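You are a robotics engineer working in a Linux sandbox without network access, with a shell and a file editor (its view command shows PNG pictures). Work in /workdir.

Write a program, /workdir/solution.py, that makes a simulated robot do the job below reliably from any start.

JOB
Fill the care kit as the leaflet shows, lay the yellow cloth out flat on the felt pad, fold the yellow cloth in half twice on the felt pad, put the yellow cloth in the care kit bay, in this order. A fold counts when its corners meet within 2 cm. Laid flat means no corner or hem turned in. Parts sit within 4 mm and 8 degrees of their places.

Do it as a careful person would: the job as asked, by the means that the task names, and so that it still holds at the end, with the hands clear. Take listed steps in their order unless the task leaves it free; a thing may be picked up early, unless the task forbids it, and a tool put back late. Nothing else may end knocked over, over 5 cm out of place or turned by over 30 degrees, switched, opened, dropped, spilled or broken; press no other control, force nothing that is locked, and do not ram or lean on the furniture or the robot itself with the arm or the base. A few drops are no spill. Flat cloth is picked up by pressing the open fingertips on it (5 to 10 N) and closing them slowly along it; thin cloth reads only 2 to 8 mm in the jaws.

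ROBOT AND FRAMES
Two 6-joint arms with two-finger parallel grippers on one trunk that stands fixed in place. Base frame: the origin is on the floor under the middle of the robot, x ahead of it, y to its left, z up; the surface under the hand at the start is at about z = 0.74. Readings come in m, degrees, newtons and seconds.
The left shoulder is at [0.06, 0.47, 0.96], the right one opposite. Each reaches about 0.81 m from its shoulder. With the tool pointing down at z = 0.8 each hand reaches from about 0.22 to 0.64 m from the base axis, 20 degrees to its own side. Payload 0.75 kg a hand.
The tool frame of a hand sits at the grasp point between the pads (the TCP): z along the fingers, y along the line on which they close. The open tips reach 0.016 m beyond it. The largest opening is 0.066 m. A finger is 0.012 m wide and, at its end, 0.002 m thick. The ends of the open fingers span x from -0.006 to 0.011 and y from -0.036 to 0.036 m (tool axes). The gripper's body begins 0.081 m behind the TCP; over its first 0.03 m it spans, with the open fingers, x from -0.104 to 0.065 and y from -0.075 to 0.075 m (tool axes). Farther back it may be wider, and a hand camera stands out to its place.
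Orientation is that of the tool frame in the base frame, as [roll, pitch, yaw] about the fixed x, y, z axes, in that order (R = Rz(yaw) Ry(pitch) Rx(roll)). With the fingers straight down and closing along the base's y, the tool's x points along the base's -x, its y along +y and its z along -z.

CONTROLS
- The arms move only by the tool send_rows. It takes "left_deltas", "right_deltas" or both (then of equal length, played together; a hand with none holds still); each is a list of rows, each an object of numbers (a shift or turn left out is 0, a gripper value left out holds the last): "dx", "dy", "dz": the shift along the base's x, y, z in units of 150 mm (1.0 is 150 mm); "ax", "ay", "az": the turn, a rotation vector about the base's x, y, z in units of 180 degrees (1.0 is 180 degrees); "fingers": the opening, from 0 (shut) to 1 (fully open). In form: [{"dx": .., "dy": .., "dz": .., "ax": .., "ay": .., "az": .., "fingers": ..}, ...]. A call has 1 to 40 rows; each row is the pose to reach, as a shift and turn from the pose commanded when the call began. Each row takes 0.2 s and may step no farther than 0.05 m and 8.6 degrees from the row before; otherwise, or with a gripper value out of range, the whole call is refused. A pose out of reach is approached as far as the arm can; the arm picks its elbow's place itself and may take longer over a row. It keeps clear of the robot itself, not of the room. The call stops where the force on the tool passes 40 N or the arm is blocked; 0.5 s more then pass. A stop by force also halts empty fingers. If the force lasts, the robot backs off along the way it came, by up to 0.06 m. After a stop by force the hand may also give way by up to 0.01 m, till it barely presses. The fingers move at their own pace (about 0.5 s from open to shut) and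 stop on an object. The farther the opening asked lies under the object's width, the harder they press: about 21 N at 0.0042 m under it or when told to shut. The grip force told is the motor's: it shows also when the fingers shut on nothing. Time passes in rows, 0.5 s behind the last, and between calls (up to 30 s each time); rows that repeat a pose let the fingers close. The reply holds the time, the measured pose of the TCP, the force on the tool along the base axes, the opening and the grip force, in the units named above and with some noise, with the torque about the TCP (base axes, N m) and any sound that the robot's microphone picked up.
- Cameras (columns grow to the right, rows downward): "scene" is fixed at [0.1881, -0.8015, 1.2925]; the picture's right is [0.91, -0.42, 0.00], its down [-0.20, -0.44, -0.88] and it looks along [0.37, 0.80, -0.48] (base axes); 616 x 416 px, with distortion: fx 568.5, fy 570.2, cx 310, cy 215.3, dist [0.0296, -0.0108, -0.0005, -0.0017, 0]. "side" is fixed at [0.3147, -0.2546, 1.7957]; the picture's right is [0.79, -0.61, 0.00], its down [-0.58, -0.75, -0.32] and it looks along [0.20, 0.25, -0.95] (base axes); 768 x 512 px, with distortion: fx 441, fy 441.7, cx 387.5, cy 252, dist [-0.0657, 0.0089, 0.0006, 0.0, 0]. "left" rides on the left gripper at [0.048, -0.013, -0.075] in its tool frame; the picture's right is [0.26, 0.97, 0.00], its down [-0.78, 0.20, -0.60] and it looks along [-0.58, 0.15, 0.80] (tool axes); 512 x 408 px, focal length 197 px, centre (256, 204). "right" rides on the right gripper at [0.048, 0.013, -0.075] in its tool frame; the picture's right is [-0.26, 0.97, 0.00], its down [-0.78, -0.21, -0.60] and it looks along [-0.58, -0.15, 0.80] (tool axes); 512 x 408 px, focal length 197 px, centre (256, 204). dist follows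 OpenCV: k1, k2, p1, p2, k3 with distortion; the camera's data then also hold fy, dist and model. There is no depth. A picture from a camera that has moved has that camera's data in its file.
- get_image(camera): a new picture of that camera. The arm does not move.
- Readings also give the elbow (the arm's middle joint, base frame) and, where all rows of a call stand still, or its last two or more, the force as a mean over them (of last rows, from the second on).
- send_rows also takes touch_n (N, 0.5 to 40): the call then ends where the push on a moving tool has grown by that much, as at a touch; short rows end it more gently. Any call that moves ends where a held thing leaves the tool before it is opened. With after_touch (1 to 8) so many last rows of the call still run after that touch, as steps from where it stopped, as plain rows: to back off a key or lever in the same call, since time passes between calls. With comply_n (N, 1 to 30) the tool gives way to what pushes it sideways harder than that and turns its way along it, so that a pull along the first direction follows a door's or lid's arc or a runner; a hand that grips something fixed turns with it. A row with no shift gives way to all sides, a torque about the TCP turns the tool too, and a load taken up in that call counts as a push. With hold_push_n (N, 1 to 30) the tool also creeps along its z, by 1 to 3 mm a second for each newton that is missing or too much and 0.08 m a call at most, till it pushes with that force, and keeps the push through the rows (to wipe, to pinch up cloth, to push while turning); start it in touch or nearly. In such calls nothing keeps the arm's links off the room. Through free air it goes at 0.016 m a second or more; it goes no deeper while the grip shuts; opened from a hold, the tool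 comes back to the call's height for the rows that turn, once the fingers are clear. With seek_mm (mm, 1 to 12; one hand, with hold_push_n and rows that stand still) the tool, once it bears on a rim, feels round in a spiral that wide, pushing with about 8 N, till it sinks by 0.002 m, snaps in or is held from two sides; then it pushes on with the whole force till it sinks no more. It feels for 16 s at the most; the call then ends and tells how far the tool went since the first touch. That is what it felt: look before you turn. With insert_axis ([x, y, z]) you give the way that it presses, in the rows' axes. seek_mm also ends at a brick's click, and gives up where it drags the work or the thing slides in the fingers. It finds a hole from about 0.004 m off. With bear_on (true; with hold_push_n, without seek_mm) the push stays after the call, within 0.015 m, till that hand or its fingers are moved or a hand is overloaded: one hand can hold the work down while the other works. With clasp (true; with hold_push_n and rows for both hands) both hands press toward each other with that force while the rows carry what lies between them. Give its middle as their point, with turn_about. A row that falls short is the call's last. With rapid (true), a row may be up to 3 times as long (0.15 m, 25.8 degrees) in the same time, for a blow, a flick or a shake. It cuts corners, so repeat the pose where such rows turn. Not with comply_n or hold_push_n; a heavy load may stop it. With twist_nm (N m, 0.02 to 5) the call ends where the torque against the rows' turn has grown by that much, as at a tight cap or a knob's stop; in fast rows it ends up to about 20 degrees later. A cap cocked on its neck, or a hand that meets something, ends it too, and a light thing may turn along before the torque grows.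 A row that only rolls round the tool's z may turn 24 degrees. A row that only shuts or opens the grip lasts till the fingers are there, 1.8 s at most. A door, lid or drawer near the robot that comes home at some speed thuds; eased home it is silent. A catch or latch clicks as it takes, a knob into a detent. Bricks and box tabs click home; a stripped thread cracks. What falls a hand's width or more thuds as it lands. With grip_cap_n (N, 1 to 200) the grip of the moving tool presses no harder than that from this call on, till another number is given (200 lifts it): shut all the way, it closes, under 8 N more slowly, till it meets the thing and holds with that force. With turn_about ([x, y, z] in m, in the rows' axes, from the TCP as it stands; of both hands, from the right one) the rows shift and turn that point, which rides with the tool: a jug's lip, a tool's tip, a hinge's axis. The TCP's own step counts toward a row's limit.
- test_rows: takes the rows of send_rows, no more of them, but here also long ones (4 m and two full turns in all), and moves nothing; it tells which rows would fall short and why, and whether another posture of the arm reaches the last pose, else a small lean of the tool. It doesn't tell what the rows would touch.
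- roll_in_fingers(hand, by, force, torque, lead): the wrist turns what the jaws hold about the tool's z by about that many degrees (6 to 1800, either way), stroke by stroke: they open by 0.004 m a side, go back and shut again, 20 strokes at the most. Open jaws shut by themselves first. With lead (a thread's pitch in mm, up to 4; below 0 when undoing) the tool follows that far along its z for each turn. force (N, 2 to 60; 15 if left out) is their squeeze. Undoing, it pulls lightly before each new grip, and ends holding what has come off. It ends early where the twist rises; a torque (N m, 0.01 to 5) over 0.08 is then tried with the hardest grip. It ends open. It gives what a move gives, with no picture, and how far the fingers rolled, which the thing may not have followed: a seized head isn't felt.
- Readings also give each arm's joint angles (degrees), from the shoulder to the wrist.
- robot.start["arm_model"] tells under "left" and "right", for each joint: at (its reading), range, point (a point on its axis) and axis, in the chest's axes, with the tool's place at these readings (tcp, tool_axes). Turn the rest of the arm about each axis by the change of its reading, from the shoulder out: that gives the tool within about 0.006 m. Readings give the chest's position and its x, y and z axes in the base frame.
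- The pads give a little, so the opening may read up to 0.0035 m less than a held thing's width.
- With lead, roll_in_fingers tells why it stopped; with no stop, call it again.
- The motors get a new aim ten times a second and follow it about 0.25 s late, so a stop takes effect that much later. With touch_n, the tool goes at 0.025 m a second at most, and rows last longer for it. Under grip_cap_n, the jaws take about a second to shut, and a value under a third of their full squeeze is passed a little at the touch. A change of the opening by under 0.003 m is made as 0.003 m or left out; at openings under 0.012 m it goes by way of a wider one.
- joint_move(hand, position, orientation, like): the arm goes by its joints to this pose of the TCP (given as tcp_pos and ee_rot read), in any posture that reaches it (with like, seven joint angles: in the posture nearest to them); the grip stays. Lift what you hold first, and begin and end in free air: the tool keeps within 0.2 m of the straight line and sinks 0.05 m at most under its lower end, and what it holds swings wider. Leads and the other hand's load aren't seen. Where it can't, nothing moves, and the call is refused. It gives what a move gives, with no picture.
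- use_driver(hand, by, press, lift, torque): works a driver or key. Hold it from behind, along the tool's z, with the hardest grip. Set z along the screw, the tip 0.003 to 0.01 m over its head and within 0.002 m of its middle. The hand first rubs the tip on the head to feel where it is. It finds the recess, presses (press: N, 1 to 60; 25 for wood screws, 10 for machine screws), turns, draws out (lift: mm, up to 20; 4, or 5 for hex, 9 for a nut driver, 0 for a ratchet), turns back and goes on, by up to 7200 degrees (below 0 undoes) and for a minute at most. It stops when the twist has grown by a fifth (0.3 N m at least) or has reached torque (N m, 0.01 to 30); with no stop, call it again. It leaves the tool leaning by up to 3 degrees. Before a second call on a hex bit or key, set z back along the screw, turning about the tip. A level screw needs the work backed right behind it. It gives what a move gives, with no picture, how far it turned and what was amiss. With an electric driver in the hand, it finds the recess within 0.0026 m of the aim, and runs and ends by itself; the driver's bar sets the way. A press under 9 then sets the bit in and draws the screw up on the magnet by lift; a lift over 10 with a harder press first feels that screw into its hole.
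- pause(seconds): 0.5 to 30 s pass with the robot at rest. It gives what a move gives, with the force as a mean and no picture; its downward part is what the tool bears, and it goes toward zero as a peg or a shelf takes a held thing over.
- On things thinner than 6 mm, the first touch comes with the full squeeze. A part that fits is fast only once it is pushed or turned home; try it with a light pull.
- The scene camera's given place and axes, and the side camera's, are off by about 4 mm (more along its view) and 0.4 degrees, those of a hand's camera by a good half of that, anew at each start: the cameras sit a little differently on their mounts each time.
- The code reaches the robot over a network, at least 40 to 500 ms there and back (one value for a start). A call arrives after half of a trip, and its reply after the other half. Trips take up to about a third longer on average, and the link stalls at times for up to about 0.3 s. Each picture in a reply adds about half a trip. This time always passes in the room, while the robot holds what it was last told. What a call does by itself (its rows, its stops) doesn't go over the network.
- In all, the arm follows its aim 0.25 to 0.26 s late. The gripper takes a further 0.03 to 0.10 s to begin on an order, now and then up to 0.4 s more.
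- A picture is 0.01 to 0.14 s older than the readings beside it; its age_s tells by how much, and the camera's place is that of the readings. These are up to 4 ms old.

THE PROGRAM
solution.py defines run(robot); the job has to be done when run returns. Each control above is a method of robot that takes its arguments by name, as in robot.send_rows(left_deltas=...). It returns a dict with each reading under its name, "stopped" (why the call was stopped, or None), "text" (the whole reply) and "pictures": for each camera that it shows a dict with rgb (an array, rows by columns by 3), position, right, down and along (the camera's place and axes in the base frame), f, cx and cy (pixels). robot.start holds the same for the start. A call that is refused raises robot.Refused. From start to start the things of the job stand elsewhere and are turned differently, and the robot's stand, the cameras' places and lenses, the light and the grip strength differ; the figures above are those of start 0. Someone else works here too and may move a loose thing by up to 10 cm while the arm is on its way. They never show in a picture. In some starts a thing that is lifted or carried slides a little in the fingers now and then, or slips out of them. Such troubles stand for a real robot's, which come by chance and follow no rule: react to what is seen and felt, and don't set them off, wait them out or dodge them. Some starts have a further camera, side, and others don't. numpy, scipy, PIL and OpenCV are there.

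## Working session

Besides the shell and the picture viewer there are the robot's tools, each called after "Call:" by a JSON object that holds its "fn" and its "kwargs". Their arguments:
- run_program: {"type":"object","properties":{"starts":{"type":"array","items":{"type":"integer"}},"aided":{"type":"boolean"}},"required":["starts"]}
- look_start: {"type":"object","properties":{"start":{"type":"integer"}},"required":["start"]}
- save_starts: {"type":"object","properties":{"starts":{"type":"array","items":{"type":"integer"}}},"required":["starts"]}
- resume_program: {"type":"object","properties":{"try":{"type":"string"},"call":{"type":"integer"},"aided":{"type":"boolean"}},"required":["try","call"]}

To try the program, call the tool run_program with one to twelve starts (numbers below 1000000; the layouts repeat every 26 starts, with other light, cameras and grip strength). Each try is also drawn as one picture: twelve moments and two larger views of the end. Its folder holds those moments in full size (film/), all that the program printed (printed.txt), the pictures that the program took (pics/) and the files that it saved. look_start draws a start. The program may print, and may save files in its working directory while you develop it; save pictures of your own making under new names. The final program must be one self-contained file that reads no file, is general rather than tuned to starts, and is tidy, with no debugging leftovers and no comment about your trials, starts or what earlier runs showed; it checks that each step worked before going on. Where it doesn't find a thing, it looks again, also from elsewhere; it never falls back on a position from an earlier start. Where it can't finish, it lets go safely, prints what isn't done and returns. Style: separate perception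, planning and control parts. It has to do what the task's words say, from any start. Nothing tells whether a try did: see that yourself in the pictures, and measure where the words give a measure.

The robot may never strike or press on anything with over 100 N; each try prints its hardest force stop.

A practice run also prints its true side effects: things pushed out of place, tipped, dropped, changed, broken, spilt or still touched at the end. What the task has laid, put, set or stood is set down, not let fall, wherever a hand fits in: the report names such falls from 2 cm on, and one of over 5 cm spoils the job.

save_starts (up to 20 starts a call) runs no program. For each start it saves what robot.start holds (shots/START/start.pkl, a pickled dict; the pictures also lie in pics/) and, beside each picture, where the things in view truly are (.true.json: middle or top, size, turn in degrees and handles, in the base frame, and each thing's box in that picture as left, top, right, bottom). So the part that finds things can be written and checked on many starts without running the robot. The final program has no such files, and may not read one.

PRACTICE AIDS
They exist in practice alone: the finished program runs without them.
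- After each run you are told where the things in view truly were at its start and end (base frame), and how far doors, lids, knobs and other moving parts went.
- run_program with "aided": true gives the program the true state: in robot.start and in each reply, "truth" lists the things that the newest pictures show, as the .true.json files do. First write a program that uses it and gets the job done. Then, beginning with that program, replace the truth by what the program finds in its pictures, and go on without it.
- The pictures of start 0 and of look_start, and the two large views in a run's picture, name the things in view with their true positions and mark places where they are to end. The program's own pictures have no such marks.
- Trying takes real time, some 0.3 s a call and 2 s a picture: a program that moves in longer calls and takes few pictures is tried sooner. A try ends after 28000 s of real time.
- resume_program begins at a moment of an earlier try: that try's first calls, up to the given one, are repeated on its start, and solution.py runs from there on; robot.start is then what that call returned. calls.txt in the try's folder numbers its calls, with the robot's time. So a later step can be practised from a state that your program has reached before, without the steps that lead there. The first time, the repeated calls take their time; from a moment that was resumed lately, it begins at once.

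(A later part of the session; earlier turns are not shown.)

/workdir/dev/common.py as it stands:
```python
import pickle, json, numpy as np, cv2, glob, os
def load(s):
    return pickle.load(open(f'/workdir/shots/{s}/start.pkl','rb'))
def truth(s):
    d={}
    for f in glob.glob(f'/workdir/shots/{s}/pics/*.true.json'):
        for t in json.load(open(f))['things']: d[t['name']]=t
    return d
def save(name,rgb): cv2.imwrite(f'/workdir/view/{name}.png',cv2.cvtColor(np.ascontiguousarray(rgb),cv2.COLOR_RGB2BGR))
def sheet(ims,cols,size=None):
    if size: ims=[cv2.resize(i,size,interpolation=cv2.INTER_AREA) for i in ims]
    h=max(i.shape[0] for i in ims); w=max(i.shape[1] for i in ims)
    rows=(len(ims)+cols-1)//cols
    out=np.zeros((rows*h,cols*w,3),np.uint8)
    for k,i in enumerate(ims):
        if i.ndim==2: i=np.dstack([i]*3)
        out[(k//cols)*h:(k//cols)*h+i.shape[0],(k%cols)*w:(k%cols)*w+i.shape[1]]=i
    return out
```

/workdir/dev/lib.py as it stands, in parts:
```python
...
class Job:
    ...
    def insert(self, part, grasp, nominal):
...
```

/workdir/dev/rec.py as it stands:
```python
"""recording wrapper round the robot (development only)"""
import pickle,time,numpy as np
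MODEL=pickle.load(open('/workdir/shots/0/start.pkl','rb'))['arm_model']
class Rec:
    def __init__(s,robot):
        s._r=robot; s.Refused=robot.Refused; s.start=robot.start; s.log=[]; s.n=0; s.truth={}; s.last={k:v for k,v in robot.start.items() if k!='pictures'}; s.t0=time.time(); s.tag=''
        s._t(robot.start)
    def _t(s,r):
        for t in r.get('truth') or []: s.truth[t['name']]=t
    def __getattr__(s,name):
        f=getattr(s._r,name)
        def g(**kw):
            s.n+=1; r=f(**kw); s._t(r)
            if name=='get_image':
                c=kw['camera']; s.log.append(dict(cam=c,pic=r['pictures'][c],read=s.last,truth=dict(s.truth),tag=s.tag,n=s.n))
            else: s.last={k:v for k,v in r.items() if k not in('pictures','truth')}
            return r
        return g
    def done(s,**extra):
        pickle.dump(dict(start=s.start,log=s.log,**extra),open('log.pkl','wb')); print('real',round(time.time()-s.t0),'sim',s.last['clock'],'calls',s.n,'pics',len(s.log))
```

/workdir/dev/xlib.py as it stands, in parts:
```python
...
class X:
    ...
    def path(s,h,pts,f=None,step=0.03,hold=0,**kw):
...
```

```bash
cd /workdir; cat dev/src/c_sight.py dev/src/e_control.py dev/src/f_job.py
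```

```text
# ======================================================================================
# Perception: the cloth's silhouette and its corners
# ======================================================================================

CELL = 0.001
CELLS = np.stack(np.meshgrid(np.arange(0.12, 0.80, CELL), np.arange(-0.45, 0.72, CELL), [TABLE]), -1)[:, :, 0]


def bearing(vector):
    return np.arctan2(vector[1], vector[0])


def fit_line(points):
    """A point of the line through points, its direction from the first to the last, and their largest distance from it."""
    middle = points.mean(0)
    along = np.linalg.svd(points - middle, full_matrices=False)[2][0]
    along *= np.sign(along @ (points[-1] - points[0]))
    return middle, along, np.abs(np.cross(points - middle, along)[:, 2]).max()


@dataclass
class Corner:
    """A corner of the silhouette, with the directions and straight lengths of the two edges that leave it.

    Its flaw is under 1 where it looks like a corner of the cloth that lies open."""

    point: np.ndarray
    edges: np.ndarray
    lengths: np.ndarray
    angle: float
    flaw: float

    @staticmethod
    def straight(point, inward):
        """A point of an edge, taken as a corner."""
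        return Corner(point, np.array([inward, inward]), np.zeros(2), np.pi, np.inf)

    @property
    def inward(self):
        return unit(self.edges.sum(0))


class Cloth:
    """The largest yellow patch in some views, as it lies on the table. `cut` marks where its outline is out of sight."""

    def __init__(self, views, scene):
        cells = scene.ground(CELLS) + UP * 0.001
        total, weight = 0, 1e-6
        for view in views:
            tray = np.zeros_like(view.clear)
            view.paint(tray, scene.things["tray"].pose.apply(TRAY.corners), 1, margin=1)
            yellow = view.yellowness() - 0.22 - 0.06 * tray
            trust = np.minimum(cv2.distanceTransform(view.clear.astype(np.uint8), cv2.DIST_L2, 3) / 20, 1) ** 2
            laid = sample(np.dstack([yellow, trust]), view.project(cells))
            total, weight = total + laid[..., 0] * laid[..., 1], weight + laid[..., 1]
        self.unseen = ndimage.binary_dilation(weight < 1e-3, iterations=3)
        patch = cv2.morphologyEx((total / weight > 0.001).astype(np.uint8), cv2.MORPH_OPEN, np.ones((3, 3)))
        contours = cv2.findContours(patch, cv2.RETR_EXTERNAL, cv2.CHAIN_APPROX_NONE)[0]
        contour = max(contours, key=cv2.contourArea, default=np.zeros((1, 1, 2), np.int32))
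        self.area = (cv2.contourArea(contour) + len(contour) / 2) * CELL ** 2
        self.patch = cv2.drawContours(np.zeros_like(patch), [contour], 0, 1, -1)
        self.found, self.corners = self.area > 0.03 ** 2, []
        if self.found:
            self.middle = cells[self.patch > 0].mean(0)
            self._trace(contour[::-1, 0])
            self.corners = [corner for corner in map(self._corner, self._bends()) if corner]

    def _trace(self, contour):
        """The outline, anticlockwise, in steps of one cell."""
        points = ndimage.gaussian_filter1d(CELLS[contour[:, 1], contour[:, 0]], 1.2, axis=0, mode="wrap")
        way = np.r_[0, np.cumsum(np.linalg.norm(np.diff(points, axis=0), axis=1))]
        steps = np.arange(0, way[-1], CELL)
        self.outline = np.stack([np.interp(steps, way, values) for values in points.T], -1)
        self.cut = np.interp(steps, way, self.unseen[contour[:, 1], contour[:, 0]]) > 0

    def _bends(self):
        before, after = self.outline - np.roll(self.outline, 14, 0), np.roll(self.outline, -14, 0) - self.outline
        turn = np.arctan2(np.cross(before, after)[:, 2], (before * after).sum(1))
        return np.flatnonzero((turn > 35 * DEG) & (turn == ndimage.maximum_filter1d(turn, 31, mode="wrap")))

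    def _corner(self, index):
        arms = [(index + way * np.arange(300)) % len(self.outline) for way in (1, -1)]
        if any(self.cut[arm[:20]].any() for arm in arms):
            return None
        middles, edges, wobbles = map(np.array, zip(*[fit_line(self.outline[arm[6:30]]) for arm in arms]))
        angle = np.arccos(np.clip(edges[0] @ edges[1], -1, 1))
        meeting = middles[0] + edges[0] * np.linalg.lstsq((edges * [[1], [-1]]).T, middles[1] - middles[0], rcond=None)[0][0]
        tip = self.outline[index]
        blunt = np.linalg.norm(self.outline - meeting, axis=1).min()
        lengths = []
        for arm, middle, edge in zip(arms, middles, edges):
            offsets = self.outline[arm[6:]] - middle
            astray = (np.abs(np.cross(offsets, edge)[:, 2]) > 0.003 + 0.12 * np.abs(offsets @ edge)) | self.cut[arm[6:]]
            lengths.append((6 + np.argmax(np.r_[astray, True])) * CELL)
        flaw = max(abs(angle - np.pi / 2) / (18 * DEG), blunt / 0.005, wobbles.max() / 0.0022)
        return Corner(meeting if blunt < 0.004 else tip, edges, np.array(lengths), angle, flaw)

    def covers(self, point, within):
        """Whether the cloth lies near a point, as far as that can be seen."""
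        near = np.linalg.norm((CELLS - point)[..., :2], axis=-1) < within
        return bool(self.patch[near].any() or self.unseen[near].any())

    def corner_near(self, point, within):
        """The least flawed corner near a point, or None."""
        near = [corner for corner in self.corners if np.hypot(*(corner.point - point)[:2]) < within]
        return min(near, key=lambda corner: corner.flaw + np.hypot(*(corner.point - point)[:2]) / within, default=None)

    def tip(self, direction):
        """What sticks out farthest in a direction, as a corner."""
        point = self.outline[np.argmax(np.where(self.cut, -np.inf, self.outline @ direction))]
        return self.corner_near(point, 0.02) or Corner.straight(point, -direction)

    def box(self):
        """The least rectangle round it: the pose of its middle, turned by 45 degrees at most, and its sides."""
        centre, _, angle = cv2.minAreaRect(self.outline[:, :2].astype(np.float32))
        pose = upright(*centre, self.middle[2], wrap(angle * DEG, np.pi / 2))
        return pose, np.ptp(pose.local(self.outline), axis=0)[:2]

    def quadrangle(self):
        """Its near right, far right, far left and near left corner."""
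        return [self.tip(heading_vector(self.box()[0].yaw + turn * DEG)) for turn in (-135, -45, 45, 135)]

    def beyond(self, pose, half):
        """How far it sticks out of a rectangle."""
        return (np.abs(pose.local(self.outline)[:, :2]) - half).max()

    def folds(self):
        """How often it is neatly folded in half, the first crease lying across; None if it lies otherwise."""
        corners, sides = self.quadrangle(), self.box()[1] / CLOTH_SIDE
        area = self.area / CLOTH_SIDE ** 2
        LOG("shape", round(area, 3), sides.round(2), round(area / sides.prod(), 2), [round(float(corner.flaw), 1) for corner in corners], REL())
        if area > 0.88 and area > 0.88 * sides.prod() and all(corner.flaw < 1.6 for corner in corners):
            return 0
        for folds, nominal in ((1, [0.5, 1]), (2, [0.5, 0.5])):
            if np.abs(sides - nominal).max() < 0.075 and area > 0.83 * sides.prod():
                return folds
        return None

    def agrees(self, earlier):
        """Whether what is seen of the outline lies where it lay."""
        seen = self.outline[~self.cut][::4] if self.found else []
        return len(seen) > 10 and np.percentile(cdist(seen, earlier.outline[::4]).min(1), 70) < 0.012


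def hanging_tip(views, top):
    """Where to catch the lowest tip of the cloth that hangs from a point, or None if it is not seen."""
    across = np.arange(-0.1, 0.1, 0.003)
    grid = top + np.stack(np.meshgrid(across, across, np.arange(-0.42, -0.08, 0.003)), -1).reshape(-1, 3)
    seen = np.array([sample(np.dstack([view.clear, view.yellowness()]), view.project(grid)) for view in views])
    clear, yellow = seen[..., 0] > 0.99, seen[..., 1] > 0.33
    hull = grid[(yellow | ~clear).all(0) & (clear.sum(0) > 1)]
    if len(hull) < 200:
        return None
    lowest = hull[np.argsort(hull[:, 2])[:5]].mean(0)
    near = hull[np.linalg.norm((hull - lowest - UP * 0.022) * [1, 1, 6], axis=1) < 0.035]
    return near.mean(0) if len(near) else None


def REL():
    pass


def table_edge(view):
    """How near to the robot the table is seen to reach."""
    bare = sample((view.likelihood("table") > 10) * view.clear, view.project(CELLS))
    wide = np.flatnonzero((bare > 0.5).sum(0) * CELL > 0.2)
    return CELLS[0, wide[0], 0] if len(wide) else np.inf


# ======================================================================================
# Control: one arm, moved to true poses in spite of its soft joints and their friction
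# ======================================================================================


class Mishap(Exception):
    """A step did not work out."""


class Interrupted(Mishap):
    """The robot refused a motion, or ended it early."""


class Link:
    """The robot's controls, with its newest readings."""

    def __init__(self, robot):
        self.robot = robot
        self.readings = robot.start

    def call(self, control, **arguments):
        try:
            self.readings = getattr(self.robot, control)(**arguments)
        except self.robot.Refused as refusal:
            return f"refused: {refusal}"
        if self.readings["stopped"]: LOG("  STOPPED", self.readings["stopped"][:70])
        return self.readings["stopped"]

    def picture(self, camera):
        return self.robot.get_image(camera=camera)["pictures"][camera]


class Arm(Hand):
    """Moves a hand. `aim` is the commanded pose, which leads the true one by sag and friction."""

    SAG = np.array([0, 0.175, 0.155, 1.1, 0.6, 0]) * DEG              # per N m of the links' weight
    GIVE = np.array([0.175, 0.175, 0.155, 1.1, 0.6, 1.1]) * DEG       # per N m of load
    FRICTION = np.array([0.15, 0.11, 0.36, 0.17, 0.18, 0.13]) * DEG
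    LOADED_FRICTION = np.array([0, 0.11, 0, 0, 0, 0]) * DEG           # per N m of the links' weight
    NEGLIGIBLE = np.array([0.04, 0.05, 0.06, 0.15, 0.15, 0.2]) * DEG

    def __init__(self, link, hand, calibration):
        super().__init__(link, hand, calibration)
        self.aim = None

    def lead(self, posture, way, push=None):
        """The command under which the joints come to rest at a posture, pushing with a force at the tips."""
        torque = -self.kin.gravity_torque(posture)
        friction = self.FRICTION + self.LOADED_FRICTION * np.abs(torque)
        aim = posture - self.offsets + self.SAG * torque + way * friction
        if push is not None:
            aim = aim + self.GIVE * (self.kin.jacobian(posture)[3:].T @ push)
        return aim

    def swing(self, posture):
        """Goes by the joints to a posture, through free air."""
        aim = self.lead(posture, np.sign(posture - self.posture))
        pose, self.aim = self.kin.forward(aim), None
        stopped = self.link.call(
            "joint_move", hand=self.hand, position=pose.p.tolist(), like=np.insert(aim / DEG, 2, 0).tolist(),
            orientation=Rotation.from_matrix(pose.R).as_euler("xyz", degrees=True).tolist())
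        if stopped:
            raise Interrupted(stopped)
        self.aim = pose

    def _send(self, aims, gaps=None):
        perform({self: aims}, gaps)

    def script(self, postures, push=None):
        """The commands that pass through postures. Each moving joint is led by its friction, and eased at the end."""
        aims, resting = [], self.posture
        for posture in postures:
            moving = np.abs(posture - resting) > self.NEGLIGIBLE
            aims.append(self.lead(posture, np.sign(posture - resting) * moving, push))
            resting = np.where(moving, posture, resting)
        return aims + [aims[-1]] + ([self.lead(resting, 0)] if push is None else [])

    def follow(self, postures, push=None, gap=None):
        aims = self.script(postures, push)
        self._send(aims, [gap] * len(aims))

    def line(self, poses, pace, origin=None):
        """The postures along straight lines from a posture through poses, at most `pace` apart."""
        near = self.posture if origin is None else origin
        postures, start = [], self.kin.forward(near)
        for end in poses:
            step = start.step_to(end)
            count = int(max(np.linalg.norm(step[3:]) / pace, np.linalg.norm(step[:3]) / (6 * DEG))) + 1
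            for share in np.arange(1, count + 1) / count:
                near = self.kin.inverse(start.nudged(step * share), near, reach=0.6035, margin=1.5 * DEG)
                if near is None:
                    raise Interrupted("a pose on the way is out of reach")
                postures.append(near)
            start = end
        return postures

    def glide(self, *poses, pace=0.025, push=None, gap=None):
        self.follow(self.line(poses, pace), push, gap)

    def settle(self, pose, point, tolerance=0.0006, tries=3):
        """Edges up on a pose, by the three big joints, till a point of the tool is where that pose puts it."""
        for _ in range(tries):
            now = self.pose.apply(point)
            miss = pose.apply(point) - now
            if np.hypot(*miss[:2]) < tolerance and abs(miss[2]) < 2.5 * tolerance:
                break
            axes, points, _, _ = self.kin.chain(self.posture)
            levers = np.vstack([np.cross(axes, now - points)[:3].T, 0.02 * np.eye(3)])
            change = np.linalg.lstsq(levers, np.r_[miss, 0, 0, 0], rcond=None)[0]
            self.follow([self.posture + np.r_[change, 0, 0, 0]])

    def grip(self, gap):
        """Sets the opening, with the arm at ease."""
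        self._send([self.lead(self.posture, 0)] * 2, [None, gap])


def perform(scripts, gaps=None):
    """Sends each arm its commanded postures as rows, in step, with rows put in where a step is too long."""
    arms = list(scripts)
    origins = [arm.aim or arm.kin.forward(arm.lead(arm.posture, 0)) for arm in arms]
    rows, last = [], origins
    for postures, gap in zip(zip(*scripts.values()), gaps or itertools.repeat(None)):
        aims = [arm.kin.forward(posture) for arm, posture in zip(arms, postures)]
        steps = np.array([a.step_to(b) for a, b in zip(last, aims)])
        count = int((np.linalg.norm(steps.reshape(-1, 2, 3), axis=2) / [7.5 * DEG, 0.044]).max()) + 1
        rows += [([aim.nudged(step * (i + 1) / count) for aim, step in zip(last, steps)], gap) for i in range(count)]
        last = aims
    for first in range(0, len(rows), 40):
        batch, deltas = rows[first:first + 40], {}
        for i, arm in enumerate(arms):
            arm.aim = None
            deltas[arm.hand + "_deltas"] = [as_row(origins[i].step_to(aims[i]), gap) for aims, gap in batch]
        if stopped := arms[0].link.call("send_rows", **deltas):
            raise Interrupted(stopped)
        origins = batch[-1][0]
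        for arm, aim in zip(arms, origins):
            arm.aim = aim


def as_row(step, gap):
    row = dict(zip(["ax", "ay", "az", "dx", "dy", "dz"], (step / np.repeat([np.pi, 0.15], 3)).tolist()))
    return row if gap is None else row | {"fingers": float(np.clip(gap / OPENING, 0, 1))}


# ======================================================================================
# The job
# ======================================================================================


class Job:
    def __init__(self, robot):
        self.link = Link(robot)
        self.calibration = Calibration(("left", "right"), Scene.LANDMARKS)
        self.left, self.right = self.arms = [Arm(self.link, hand, self.calibration) for hand in ("left", "right")]
        self.scene = Scene(self.link, self.calibration)
        self.parked = set()
        self.held = None

    # ---- getting about

    def other(self, arm):
        return self.left if arm is self.right else self.right

    def obstacles(self, arm):
        return self.scene.others() + [Limb(self.other(arm))]

    def travel(self, arm, posture):
        """Swings an arm to a posture. The other one makes way if it has to, and can."""
        other = self.other(arm)
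        if other.gap > 0.02 and clearance(arm.kin, np.linspace(arm.posture, posture, 12)[3:], OPENING, [Limb(other)]).min() < 0.01:
            self.park(other)
        self.parked.discard(arm)
        for stop in route(arm.kin, arm.posture, posture, self.obstacles(arm), self.held):
            arm.swing(stop)

    def park(self, arm):
        if arm not in self.parked:
            pose = Pose(tool_rotation(0, 15 * DEG), np.array([0.38, arm.kin.shoulder[1], 1.0]))
            for stop in route(arm.kin, arm.posture, arm.kin.inverse(pose, Kinematics.EASY), self.obstacles(arm)):
                arm.swing(stop)
            self.parked.add(arm)

    def look_at(self, arm, target, distance, turn=0, lean=5, alone=True):
        if alone:
            self.park(self.other(arm))
        posture = viewpoint(arm, np.array(target), distance, turn * DEG, lean * DEG, self.obstacles(arm))
        if posture is None:
            raise Mishap("there is no place to look from")
        self.travel(arm, posture)
        if arm.gap < OPENING - 0.002:
            arm.grip(OPENING)
        return self.scene.look(arm)

    # ---- the survey

    def find_landmark(self, name, arm, targets):
        for target in targets:
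            if self.scene.find_landmark(name, arm, self.look_at(arm, [*target, TABLE], 0.38)):
                return self.scene.things[name].pose.p
        raise Mishap(f"the {name} is not found")

    def survey(self):
        """Finds the things, and calibrates each arm by views of them from unlike postures."""
        tray = self.find_landmark("tray", self.right, [(0.53, -0.08), (0.5, 0.1), (0.55, -0.3)])
        for view in ((0.28, 60, 0), (0.30, -50, 20), (0.33, 0, 40)):
            self.look_at(self.right, tray, *view)
        for view in ((0.32, 0, 15), (0.30, -40, 35)):
            self.look_at(self.left, tray, *view)
        pad = self.find_landmark("pad", self.left, [(0.55, tray[1] + 0.32), (0.55, 0.4), (0.5, 0.15)])
        views = [self.look_at(self.left, pad, *view) for view in ((0.30, 60, 0), (0.30, -60, 10), (0.33, 20, 30))]
        views += self.overview()
        self.scene.find("leaflet", views)
        views = views[3:]
        for name in ["stick block"] + [part.name for part in PARTS if not part.swatch]:
            self.scene.find(name, views)
        self.scene.find_sticks(views)

    def overview(self):
        x, y, _ = self.scene.things["tray"].pose.p
        return [self.look_at(self.right, [x + ahead, y + aside, TABLE], 0.30, turn, 5)
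                for ahead, aside, turn in ((-0.07, -0.2, 0), (0.1, -0.15, 50), (0.15, -0.22, 0))]

    # ---- the parts

    def pick(self, part, grasp):
        arm, planned = grasp.arm, self.scene.things[part.name].pose
        held = Thing(part.shape, grasp.tool.inverse() @ planned)
        hover = hover_pose(arm.kin, grasp, self.scene.others())
        self.park(self.other(arm))
        arm.grip(grasp.gap)
        self.travel(arm, arm.kin.inverse(aloft(hover), grasp.posture, reach=0.6035))
        arm.glide(hover)
        if not self.scene.refine(part.name, self.scene.look(arm)):
            raise Mishap(f"the {part.name} is no longer where it was")
        tool = self.scene.things[part.name].pose @ held.pose.inverse()
        arm.glide(tool.raised(0.02), tool, pace=0.015)
        arm.settle(tool, PADS, tolerance=0.0008, tries=2)
        arm.grip(0)
        miss = tool.step_to(arm.pose)
        miss = np.r_[(tool.R.T @ miss[:3]) * [1, 1, 0], (tool.R.T @ miss[3:]) * [1, 0, 1]]
        held = Thing(part.shape, Pose(rot_exp(miss[:3]), miss[3:]).inverse() @ held.pose)
        del self.scene.things[part.name]
        LOG(f"  gripped {arm.gap * 1000:.1f} of {grasp.width * 1000:.1f}")
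        self.held = held
        arm.glide(arm.pose.raised(0.02), pace=0.007)
        self.check_hold(arm, grasp.width)

    def check_hold(self, arm, width):
        if abs(arm.gap - width + 0.0015) > 0.004:
            self.held = None
            raise Mishap("the part is not in the fingers")
        held = self.scene.fit_held(arm.pose, self.scene.look(arm, self.held), self.held)
        if held is None:
            raise Mishap("the part is not made out in the fingers")
        self.held = held

    def insert(self, part, grasp, nominal):
        arm = grasp.arm
        seat = self.scene.things["tray"].pose.inverse() @ grasp.tool @ nominal
        depth = TRAY_HEIGHT - part.pocket.bottom

        def tool(height):
            return (self.scene.things["tray"].pose @ seat).raised(depth + height) @ self.held.pose.inverse()

        arm.glide(aloft(arm.pose, self.held))
        self.travel(arm, arm.kin.inverse(aloft(tool(0), self.held), grasp.posture, reach=0.6035))
        arm.glide(tool(0.02))
        self.check_hold(arm, grasp.width)
        for attempt in range(9):
            arm.glide(tool(0.004), pace=0.01)
            self.check_hold(arm, grasp.width)
            aside = 0.0013 * heading_vector(2.4 * attempt) * (attempt > 1)
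            arm.settle(tool(0.003).shifted(aside), self.held.pose.p)
            LOG("  before", self.foot(arm, seat) - [0, 0, 1000 * depth])
            arm.glide(tool(-0.0055).shifted(aside), pace=0.004)
            LOG("  down", self.foot(arm, seat) - [0, 0, 1000 * depth])
            if self.foot(arm, seat)[2] < 1000 * depth - 2:
                arm.glide(tool(-depth - 0.0005), pace=0.004)
                LOG("  floor", self.foot(arm, seat))
                if self.foot(arm, seat)[2] < 3.5:
                    break
        self.calibration.loosen("tray", [0.2 * DEG, 0.0007, 0.0007])
        arm.grip(grasp.gap)
        self.held = None
        self.scene.riders[part.name] = seat
        arm.glide(arm.pose.raised(0.02), pace=0.007)
        arm.glide(aloft(arm.pose))
        self.scene.look(arm)

    def foot(self, arm, seat):
        return ((self.scene.things["tray"].pose.local((arm.pose @ self.held.pose).p) - seat.p) * 1000).round(1)

    def bring(self, part):
        start = self.scene.things[part.name].pose
        goal = self.scene.things["tray"].pose @ part.seat
        pick, place, pose = plan_carry(self.arms, part, start, goal, self.scene.others(part.name))
        LOG(part.name, pick.hold, round(pick.cost, 1), round(place.cost, 1), pose is goal)
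        self.pick(part, pick)
        self.insert(part, place, pick.tool.inverse() @ start)
```

```bash
cd /workdir; cat dev/src/a_geometry.py; cat dev/cz.py dev/m_c1.py; cat dev/sum.sh
```

```text
import itertools
from contextlib import suppress
from dataclasses import dataclass, field, replace

import cv2
import numpy as np
from scipy import ndimage
from scipy.optimize import linear_sum_assignment
from scipy.spatial.distance import cdist
from scipy.spatial.transform import Rotation

# ======================================================================================
# Geometry and kinematics
# ======================================================================================

UP = np.array([0.0, 0.0, 1.0])
DEG = np.pi / 180


def unit(v):
    v = np.asarray(v, float)
    return v / (np.linalg.norm(v, axis=-1, keepdims=True) + 1e-12)


def wrap(angle, period=2 * np.pi):
    return (angle + period / 2) % period - period / 2


def _plane_turn(angle, i, j):
    angle = np.asarray(angle, float)
    R = np.zeros(angle.shape + (3, 3))
    R[..., 3 - i - j, 3 - i - j] = 1
    R[..., i, i] = R[..., j, j] = np.cos(angle)
    R[..., j, i] = np.sin(angle)
    R[..., i, j] = -np.sin(angle)
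    return R


def rot_y(angle):
    return _plane_turn(angle, 2, 0)


def rot_z(angle):
    return _plane_turn(angle, 0, 1)


def rot_exp(vector):
    return Rotation.from_rotvec(vector).as_matrix()


def rot_log(R):
    return Rotation.from_matrix(R).as_rotvec()


def heading_vector(angle):
    return np.array([np.cos(angle), np.sin(angle), 0.0])


def tool_rotation(heading, lean):
    """Fingers down, closing level and across `heading`, their tips swung toward it by `lean`."""
    return rot_z(heading) @ rot_y(np.pi - np.asarray(lean, float))


@dataclass
class Pose:
    R: np.ndarray
    p: np.ndarray

    def __matmul__(self, other):
        return Pose(self.R @ other.R, self.R @ other.p + self.p)

    def inverse(self):
        return Pose(self.R.T, -self.R.T @ self.p)

    def apply(self, points):
        return np.asarray(points) @ self.R.T + self.p

    def local(self, points):
        return (np.asarray(points) - self.p) @ self.R

    def shifted(self, shift):
        return Pose(self.R, self.p + shift)

    def raised(self, height):
        return self.shifted(UP * height)

    def nudged(self, step):
        """Turned about its own origin by step[:3] and shifted by step[3:], in the parent's axes."""
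        return Pose(rot_exp(step[:3]) @ self.R, self.p + step[3:])

    def step_to(self, other):
        return np.r_[rot_log(other.R @ self.R.T), other.p - self.p]

    @property
    def yaw(self):
        return np.arctan2(self.R[1, 0], self.R[0, 0])


def upright(x, y, z, yaw=0.0):
    return Pose(rot_z(yaw), np.array([x, y, z], float))


def freedom(pose, turns=(), shifts=(), pivot=None):
    """Nudges of a pose, one a column: turns about axes through a pivot, and shifts."""
    arm = np.zeros(3) if pivot is None else pose.p - pivot
    columns = [np.r_[turn, np.cross(turn, arm)] for turn in turns]
    return np.array(columns + [np.r_[0, 0, 0, shift] for shift in shifts]).T


def sliding(pose, shift, turn):
    """The freedom of a thing that rests on a level surface."""
    return freedom(pose, [UP * turn], np.eye(3)[:2] * shift)


class Kinematics:
    """One arm: waist, shoulder, elbow and a spherical wrist. Joint values are its readings in radians."""

    JOINTS = [0, 1, 3, 4, 5, 6]
    REACH = 0.600
    EASY = np.array([0, 0, 0, 0, 1.0, 0])      # picks the posture with the wrist bent downward

    def __init__(self, model, chest):
        points = np.array(model["point"]) + chest
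        self.side = float(np.sign(model["axis"][0][2]))
        self.shoulder = points[1]
        upper = points[3] - points[1]
        self.upper = np.linalg.norm(upper)
        self.fore = np.linalg.norm(points[5] - points[3])
        self.hand = np.linalg.norm(np.array(model["tcp"]) + chest - points[5])
        outward = upper @ heading_vector(self.side * model["at"][0] * DEG)
        self.crook = np.arctan2(outward, upper[2]) - model["at"][1] * DEG
        self.limits = np.array(model["range"])[self.JOINTS] * DEG

    def chain(self, q):
        """Joint axes, points on them, tool rotation and TCP, for one posture or an array of them."""
        q = np.asarray(q, float)
        waist = rot_z(self.side * q[..., 0])
        upper = waist @ rot_y(q[..., 1] + self.crook)
        fore = waist @ rot_y(q[..., 1] + q[..., 2])
        rolled = fore @ rot_z(self.side * q[..., 3])
        tool = rolled @ rot_y(q[..., 4]) @ rot_z(self.side * q[..., 5])
        elbow = self.shoulder + self.upper * upper[..., 2]
        wrist = elbow + self.fore * fore[..., 2]
        shoulder = np.broadcast_to(self.shoulder, elbow.shape)
        axes = [self.side * waist[..., 2], waist[..., 1], waist[..., 1],
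                self.side * fore[..., 2], rolled[..., 1], self.side * tool[..., 2]]
        points = [shoulder, shoulder, elbow, wrist, wrist, wrist]
        return np.stack(axes, -2), np.stack(points, -2), tool, wrist + self.hand * tool[..., 2]

    def forward(self, q):
        return Pose(*self.chain(q)[2:])

    def jacobian(self, q):
        axes, points, _, tcp = self.chain(q)
        return np.vstack([axes.T, np.cross(axes, tcp - points).T])

    def postures(self, R, p):
        """Both elbow-up postures for tool poses, shape (..., 2, 6), and the wrist's distance from the shoulder."""
        w = p - self.hand * R[..., 2] - self.shoulder
        azimuth = np.arctan2(w[..., 1], w[..., 0])
        span = np.linalg.norm(w, axis=-1)
        cosine = (span ** 2 - self.upper ** 2 - self.fore ** 2) / (2 * self.upper * self.fore)
        bend = np.arccos(np.clip(cosine, -1, 1))
        upper = np.arctan2(np.hypot(w[..., 0], w[..., 1]), w[..., 2]) - np.arctan2(
            self.fore * np.sin(bend), self.upper + self.fore * np.cos(bend))
        M = np.swapaxes(rot_z(azimuth) @ rot_y(upper + bend), -1, -2) @ R
        pitch = np.arccos(np.clip(M[..., 2, 2], -1, 1))
        roll = np.arctan2(M[..., 1, 2], M[..., 0, 2])
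        spin = np.arctan2(M[..., 2, 1], -M[..., 2, 0])
        arm = [self.side * azimuth, upper - self.crook, bend + self.crook]
        plain = np.stack(arm + [self.side * roll, pitch, self.side * spin], -1)
        flipped = np.stack(arm + [wrap(self.side * roll + np.pi), -pitch, wrap(self.side * spin + np.pi)], -1)
        return np.stack([plain, flipped], -2), span

    def within_limits(self, q, margin=3 * DEG):
        return np.all((q > self.limits[:, 0] + margin) & (q < self.limits[:, 1] - margin), axis=-1)

    def inverse(self, pose, near, reach=REACH, margin=3 * DEG):
        """The posture for a pose that lies nearest to `near`, or None where there is none."""
        options, span = self.postures(pose.R, pose.p)
        options = [q for q in options if self.within_limits(q, margin)]
        if span > reach or not options:
            return None
        return min(options, key=lambda q: np.abs(q - near).sum())

    def gravity_torque(self, q):
        axes, points, _, tcp = self.chain(q)
        links = [(0.8, (points[1] + points[2]) / 2, 2), (0.75, (points[2] + points[3]) / 2, 3),
                 (0.6, (points[3] + tcp) / 2, 6)]
        torque = np.zeros(6)
        for mass, centre, carriers in links:
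            torque[:carriers] -= 9.81 * mass * (axes * np.cross(centre - points, UP)).sum(1)[:carriers]
        return torque
"""cloth pipeline helpers (development only)"""
import sys; sys.path.insert(0,'/workdir/dev')
import lib
from lib import *
from rec import *
import traceback,ck
STATE={}
def truth():
    r=STATE['r']; t=r.truth.get('yellow cloth')
    return t
def corners(): return np.array(truth()['own_corners'])
def SHOW(c,views,size=300,half=.21):
    r=STATE['r']; v=views[-1]
    m=c.middle if c.found else v.on_level(np.array([256,115.]),FELT)
    g=np.stack(np.meshgrid(np.linspace(m[1]+half,m[1]-half,size),np.linspace(m[0]+half,m[0]-half,size)),-1)[...,::-1]; g=np.dstack([g,np.full((size,size),FELT)])
    im=np.clip(sample(v.rgb,v.project(g))*.85,0,255).astype(np.uint8).copy()
    px=lambda p:tuple(np.round([(m[1]+half-p[1])/2/half*(size-1),(m[0]+half-p[0])/2/half*(size-1)]).astype(int).tolist())
    if c.found:
        for p in c.outline[c.cut][::4]: cv2.circle(im,px(p),0,(255,0,255),-1)
        for k in c.corners:
            if k.flaw<2.5: cv2.putText(im,f'{k.flaw:.1f}',px(k.point-k.inward*.02+[-.005,.015,0]),0,.4,(0,255,0) if k.flaw<1 else (255,255,255),1)
    t=truth()
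    if t:
        for k in corners(): cv2.circle(im,px(k),2,(255,0,0),-1)
    cv2.putText(im,f"{r.n} {r.tag} {c.area/.0784:.2f} {t and t['lies_open']}",(2,12),0,.42,(255,60,60),1)
    cv2.imwrite(f'show_{r.n:04d}.png',im[...,::-1])
lib.SHOW=SHOW
def TRUE(p):
    if not truth(): return None
    d=p-corners(); d=d[np.argmin(np.linalg.norm(d,axis=1))]; return (d*1000).round().astype(int).tolist()
lib.TRUE=TRUE
def wrapped(cls,name):
    f=getattr(cls,name)
    def g(s,*a,**k):
        r=STATE['r']; r.tag=name; lib.LOG(f'[{r.n}] t={r.last["clock"]:.0f} {name}'); return f(s,*a,**k)
    setattr(cls,name,g)
for n in 'lower_corners catch_lowest take_apex take_neighbour lay_flat slide fold_once fold_again put_down stow'.split():
    if hasattr(ClothWork,n): wrapped(ClothWork,n)
def main(body,run=None,n=None):
    def run_(robot):
        r=STATE['r']=Rec(robot)
        if run: J=ck.load(r,run,n)
        else: J=Job(r)
        if not hasattr(J,'W'): J.W=ClothWork(J)
        try: body(J,J.W,r)
        except Exception: print(traceback.format_exc()[-500:])
        ck.save(J,r); r.done()
    return run_
def quick_survey(J):
    tray = J.find_landmark("tray", J.right, [(0.53, -0.08), (0.5, 0.1), (0.55, -0.3)])
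    for view in ((0.28, 60, 0), (0.30, -50, 20), (0.33, 0, 40)): J.look_at(J.right, tray, *view)
    for view in ((0.32, 0, 15), (0.30, -40, 35)): J.look_at(J.left, tray, *view)
    pad = J.find_landmark("pad", J.left, [(0.55, tray[1] + 0.32), (0.55, 0.4), (0.5, 0.15)])
    views=[J.look_at(J.left, pad, *view) for view in ((0.30, 60, 0), (0.30, -60, 10), (0.33, 20, 30))]
    J.scene.find("leaflet", views)
def spread(groups=None):
    K=corners(); D=cdist(K,K); return np.sort(D[np.triu_indices(4,1)]*1000).round().astype(int).tolist()
def rel():
    K=corners(); return ((K-K[0])*1000).round().astype(int).tolist(), round(float(K[0,2]),3), spread()
lib.REL=lambda: truth() and (truth()["lies_open"],*rel()[::2])
def close(J,W,r,tag,at,d=.2):
    r.tag=tag; W.view(J.left,np.array(at),d)
def cloth_loop(J,W,r,steps=16,until=1e9):
    for k in range(steps):
        if r.last['clock']>until: LOG('TIME',lib.REL()); return
        try:
            if W.step(): LOG('DONE',r.last['clock'],rel()); return
        except Mishap as e:
            LOG('MISHAP',e)
            try: W.put_down()
            except Mishap as e: LOG('MISHAP2',e); return
        ck.save(J,r,quiet=True)
_st=Pinches.stretch
def _stretch(s,*a):
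    v=_st(s,*a); r=STATE['r']; t=r.tag; r.tag='hang'; r.get_image(camera='scene'); r.tag=t; lib.LOG('  span',round(v,3)); return v
Pinches.stretch=_stretch
import sys; sys.path.insert(0,'/workdir/dev')
from cz import *
def body(J,W,r):
    if not J.scene.things: quick_survey(J); ck.save(J,r)
    cloth_loop(J,W,r,11,430)
run=main(body)
#!/bin/bash
cd /workdir; date +%T; for d in runs/$1*; do echo "== ${d##*_}" $(grep -E "^shape|^\[|MISHAP|DONE|TIME|below|over |  span|STOPPED" $d/log.txt | sed -E 's/^shape ([0-9.]+) \[(.*)\] [0-9.]+ \[.*\] \(([0-9.]+), \[\[.*\]\], \[([0-9]+), ([0-9]+), ([0-9]+), ([0-9]+), ([0-9]+), ([0-9]+)\]\)/<\3 \4,\5,\9>/; s/^\[([0-9]+)\] t=[0-9]+ (catch|take_|lay_)?/\1:/; s/_lowest/catch/; s/  span 0//; s/\[\[0, 0, 0\].*\]\], //; s/STOPPED stopped in row [0-9]+ //; s/; the comman.*//; s/the held thing left the tool/LEFT/' | cut -c1-${2:-110}); done
```

```bash
cd /workdir; cat dev/raw.py; dev/sum.sh 096 | cut -c1-900
```

```text
"""raw pictures by call number or tag: raw.py run sel,sel cols [width]"""
import sys; from common import *
runs=sorted(glob.glob('/workdir/runs/*'))[-1:] if sys.argv[1]=='last' else sum([sorted(glob.glob(f"/workdir/runs/{r}"+("" if "start" in r else "*"))) for r in sys.argv[1].split(',')],[])
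w=int(sys.argv[4]) if len(sys.argv)>4 else 400; ims=[]
for r in runs:
  for e in pickle.load(open(r+'/log.pkl','rb'))['log']:
    if str(e['n']) in sys.argv[2].split(',') or e['tag'] in sys.argv[2].split(','):
        im=e['pic']['rgb']
        if os.environ.get('CROP'): im=eval('im['+os.environ['CROP']+']')
        im=cv2.resize(im,(w,w*im.shape[0]//im.shape[1]),interpolation=cv2.INTER_AREA); cv2.putText(im,f"{os.path.basename(r).replace('start','')} {e['n']} {e['cam']} {e['tag']}",(4,14),0,.45,(255,0,0),1); ims.append(im)
h=max(i.shape[0] for i in ims); ims=[np.pad(i,((0,h-i.shape[0]),(0,0),(0,0))) for i in ims]
b=sheet(ims,int(sys.argv[3]))
if os.environ.get('ADD'):
    a=cv2.imread('/workdir/view/a.png')[...,::-1]; b=np.vstack([np.pad(i,((0,0),(0,max(a.shape[1],b.shape[1])-i.shape[1]),(0,0))) for i in (a,b)])
save('a',b)
04:20:37
== start0 <0.2 40,89,181> 37:catch 46:apex .285 66:neighbour (right hand): LEFT; the comma MISHAP stopped in row 3 (right hand): LEFT 70:put_down <0.47 81,141,281> 90:catch 100:apex .295 120:neighbour .146 140:flat .26 <0.75 109,234,348> 171:flat .213 <0.68 90,207,316> 194:catch 204:apex .265 223:neighbour .233 236:catch 246:apex .218 266:neighbour .185 286:flat .208 TIME (0.89, [241, 262, 265, 271, 357, 377])
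== start1 <0.2 40,89,181> 36:catch 45:apex .287 66:neighbour .344 82:catch 92:apex .297 113:neighbour .197 133:flat .204 <0.9 248,251,387> (left hand): the force on the tool passed its limit a (left hand): the force on the tool passed its limit a (left hand): the force on the tool passed its limit a (left hand): the force on the tool passed its limit a .223 <0.45 76,115,300> 198:catch MISHAP the cloth is out of reach 204:put_down <0.33 23,62,277> 221:catch MISHAP a pose on the way is out of reach 228:put_down <0.39 79,100,207> 245:catch 254:apex .281 274:neighbour MISHAP the cloth is not in the fingers 275:put_down TIME (0.28, [37, 81, 85, 152, 175, 234])
== start10 <0.2 40,89,181> 36:catch 45:apex .248 66:neighbour .198 88:flat .214 <0.95 258,261,388> 107:slide <0.91 214,262,388> 119:slide <0.9 209,258,390> MISHAP the cloth is out of reach 131:put_down <0.9 209,258,390> MISHAP the cloth is out of reach 134:put_down <0.9 209,258,390> MISHAP the cloth is out of reach 137:put_down <0.9 209,258,390> MISHAP the cloth is out of reach 140:put_down <0.9 209,258,390> MISHAP the cloth is out of reach 143:put_down <0.9 209,258,390> MISHAP the cloth is out of reach 146:put_down <0.9 209,258,390> MISHAP the cloth is out of reach 149:put_down <0.9 209,258,390> MISHAP the cloth is out of reach 152:put_down
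== start11 <0.2 40,89,181> 36:catch 54:apex .394 80:neighbour .465 99:catch 109:apex .261 130:neighbour .21 MISHAP the cloth is out of reach 143:put_down <0.8 130,256,326> .206 <0.57 109,137,307> 192:flat .202 <0.85 230,234,377> .175 <0.48 88,132,286> 245:catch 255:apex .286 275:neighbour .195 287:catch 297:apex .309 317:neighbour .22 338:flat .208 TIME (0.82, [218, 247, 254, 265, 338, 357])
== start12 <0.2 40,89,181> (left hand): LEFT (left hand): LEFT MISHAP the cloth is not in the fingers 37:put_down <0.2 39,90,178> 52:catch 61:apex .091 81:neighbour .181 MISHAP the cloth is out of reach 96:put_down <0.25 102,114,240> 110:catch 119:apex .278 140:neighbour .203 153:catch 163:apex .302 183:neighbour .247 203:flat .212 <0.97 258,259,381> 234:flat .213 TIME (0.97, [250, 265, 268, 271, 368, 378])
== start14 <0.2 40,89,181> 36:catch MISHAP no corner is caught 65:put_down <0.43 65,76,212> 81:catch MISHAP a pose on the way is out of reach 88:put_down <0.42 31,75,232> 105:catch MISHAP refused: it found no way there; nothing moved 111:put_down <0.37 71,72,222> 128:catch 137:apex .293 157:neighbour .239 MISHAP the cloth is out of reach 170:put_down <0.41 125,151,282> 184:catch 193:apex .249 212:neighbour .339 228:catch 238:apex .316 258:neighbour .186 MISHAP the cloth is out of reach 270:put_down TIME (0.77, [107, 234, 237, 265, 287, 291])
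== start15 <0.2 40,89,181> 44:catch 53:apex .268 75:neighbour .196 95:flat .206 <0.92 249,259,386> 125:flat .211 <0.99 266,272,385> 142:slide <0.98 266,268,386> 153:slide <0.98 265,266,385> 163:slide <0.98 265,266,385> 176:fold_once .206 197:lower_corners below [None, None] .207 208:lower_corners below [None, None] .207 219:lower_corners below [None, ([33.0, 137.0, -3.0], 0.2, [-1, 2, -4])] .208 230:lower_corners below [None, None] MISHAP the lower corners don't lie open 234:put_down <0.58 66,124,306> 258:flat .21 TIME (0.96, [258, 270, 273, 274, 373, 388])
== start2 <0.2 40,89,181> 37:catch 46:apex .264 67:neighbour .171 MISHAP the cloth is out of reach 79:put_down <0.4 11,214,303> 93:catch 102:apex .25 121:neighbour .24 MISHAP the cloth is out of reach 133:put_down <0.8 166,253,362> 154:flat .21 <0.95 251,258,385> 171:slide <0.98 262,270,383> 183:slide <0.98 261,271,383> 196:fold_once .207 216:lower_corners below [None, None] .211 227:lower_corners below [None, None] .212 238:lower_corners below [None, None] .212 249:lower_corners below [None, None] MISHAP the lower corners don't lie open 253:put_down TIME (0.71, [93, 181, 267, 274, 276, 324])
== start4 <0.2 40,89,181> 37:catch 46:apex .292 MISHAP the cloth is not in the fingers 81:put_down <0.43 106,169,321> 98:catch 108:apex .27 127:neighbour .184 148:flat .217 <0.99 266,274,386> 165:slide <0.99 269,271,386> 177:slide <0.99 268,270,386> 190:slide <0.98 266,268,383> 202:fold_once .214 223:lower_corners below [None, None] .218 234:lower_corners below [None, None] .219 245:lower_corners below [None, None] .216 255:lower_corners below [None, None] MISHAP the lower corners don't lie open 259:put_down TIME (0.62, [64, 88, 225, 252, 257, 264])
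== start6 <0.2 40,89,181> 37:catch 46:apex (right hand): LEFT; the comma MISHAP stopped in row 4 (right hand): LEFT 48:put_down <0.41 96,123,216> 67:catch MISHAP no corner is caught 92:put_down <0.37 66,94,284> 109:catch 118:apex .213 MISHAP the cloth is out of reach 130:put_down <0.42 43,89,323> 143:catch MISHAP the cloth is out of reach 158:put_down <0.55 124,130,252> 182:flat .184 <0.67 131,177,297> 205:catch 215:apex .256 235:neighbour .206 256:flat .192 TIME (0.82, [207, 209, 248, 268, 315, 339])
== start7 <0.2 40,89,181> 37:catch 55:apex .279 76:neighbour (right hand): LEFT; the comma MISHAP stopped in row 3 (right hand): LEFT 79:put_down <0.28 43,79,267> 99:catch 109:apex .254 127:neighbour .29 141:catch 151:apex .301 172:neighbour .185 192:flat .212 <0.87 243,247,378> .203 TIME (0.63, [140, 151, 244, 273, 286, 306])
== start8 <0.2 40,89,181> (left hand): LEFT 38:catch MISHAP refused: it found no way there; nothing moved 60:put_down <0.39 58,71,204> 78:catch 87:apex .249 108:neighbour .209 MISHAP the cloth is out of reach 121:put_down <0.41 115,150,259> 135:catch 144:apex MISHAP a pose on the way is out of reach 146:put_down MISHAP2 a pose on the way is out of reach
```

```bash
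cd /workdir; python - <<'E'
import sys; sys.path.insert(0,'dev')
from common import *
ims=[]
for s,ns in ((15,(95,125,176)),(2,(154,196)),(4,(148,202)),(1,(133,)),(10,(88,)),(7,(192,)),(12,(203,234))):
    L=pickle.load(open(f'runs/096_start{s}/log.pkl','rb'))['log']
    for n in ns:
        e=[e for e in L if e['tag']=='hang' and e['n']>n][0]
        im=e['pic']['rgb'].copy(); cv2.putText(im,f"{s} {e['n']}",(4,14),0,.5,(255,0,0),1); ims.append(cv2.resize(im,(462,312),interpolation=cv2.INTER_AREA))
save('a',sheet(ims,4))
E
```

```text
(no output)
```

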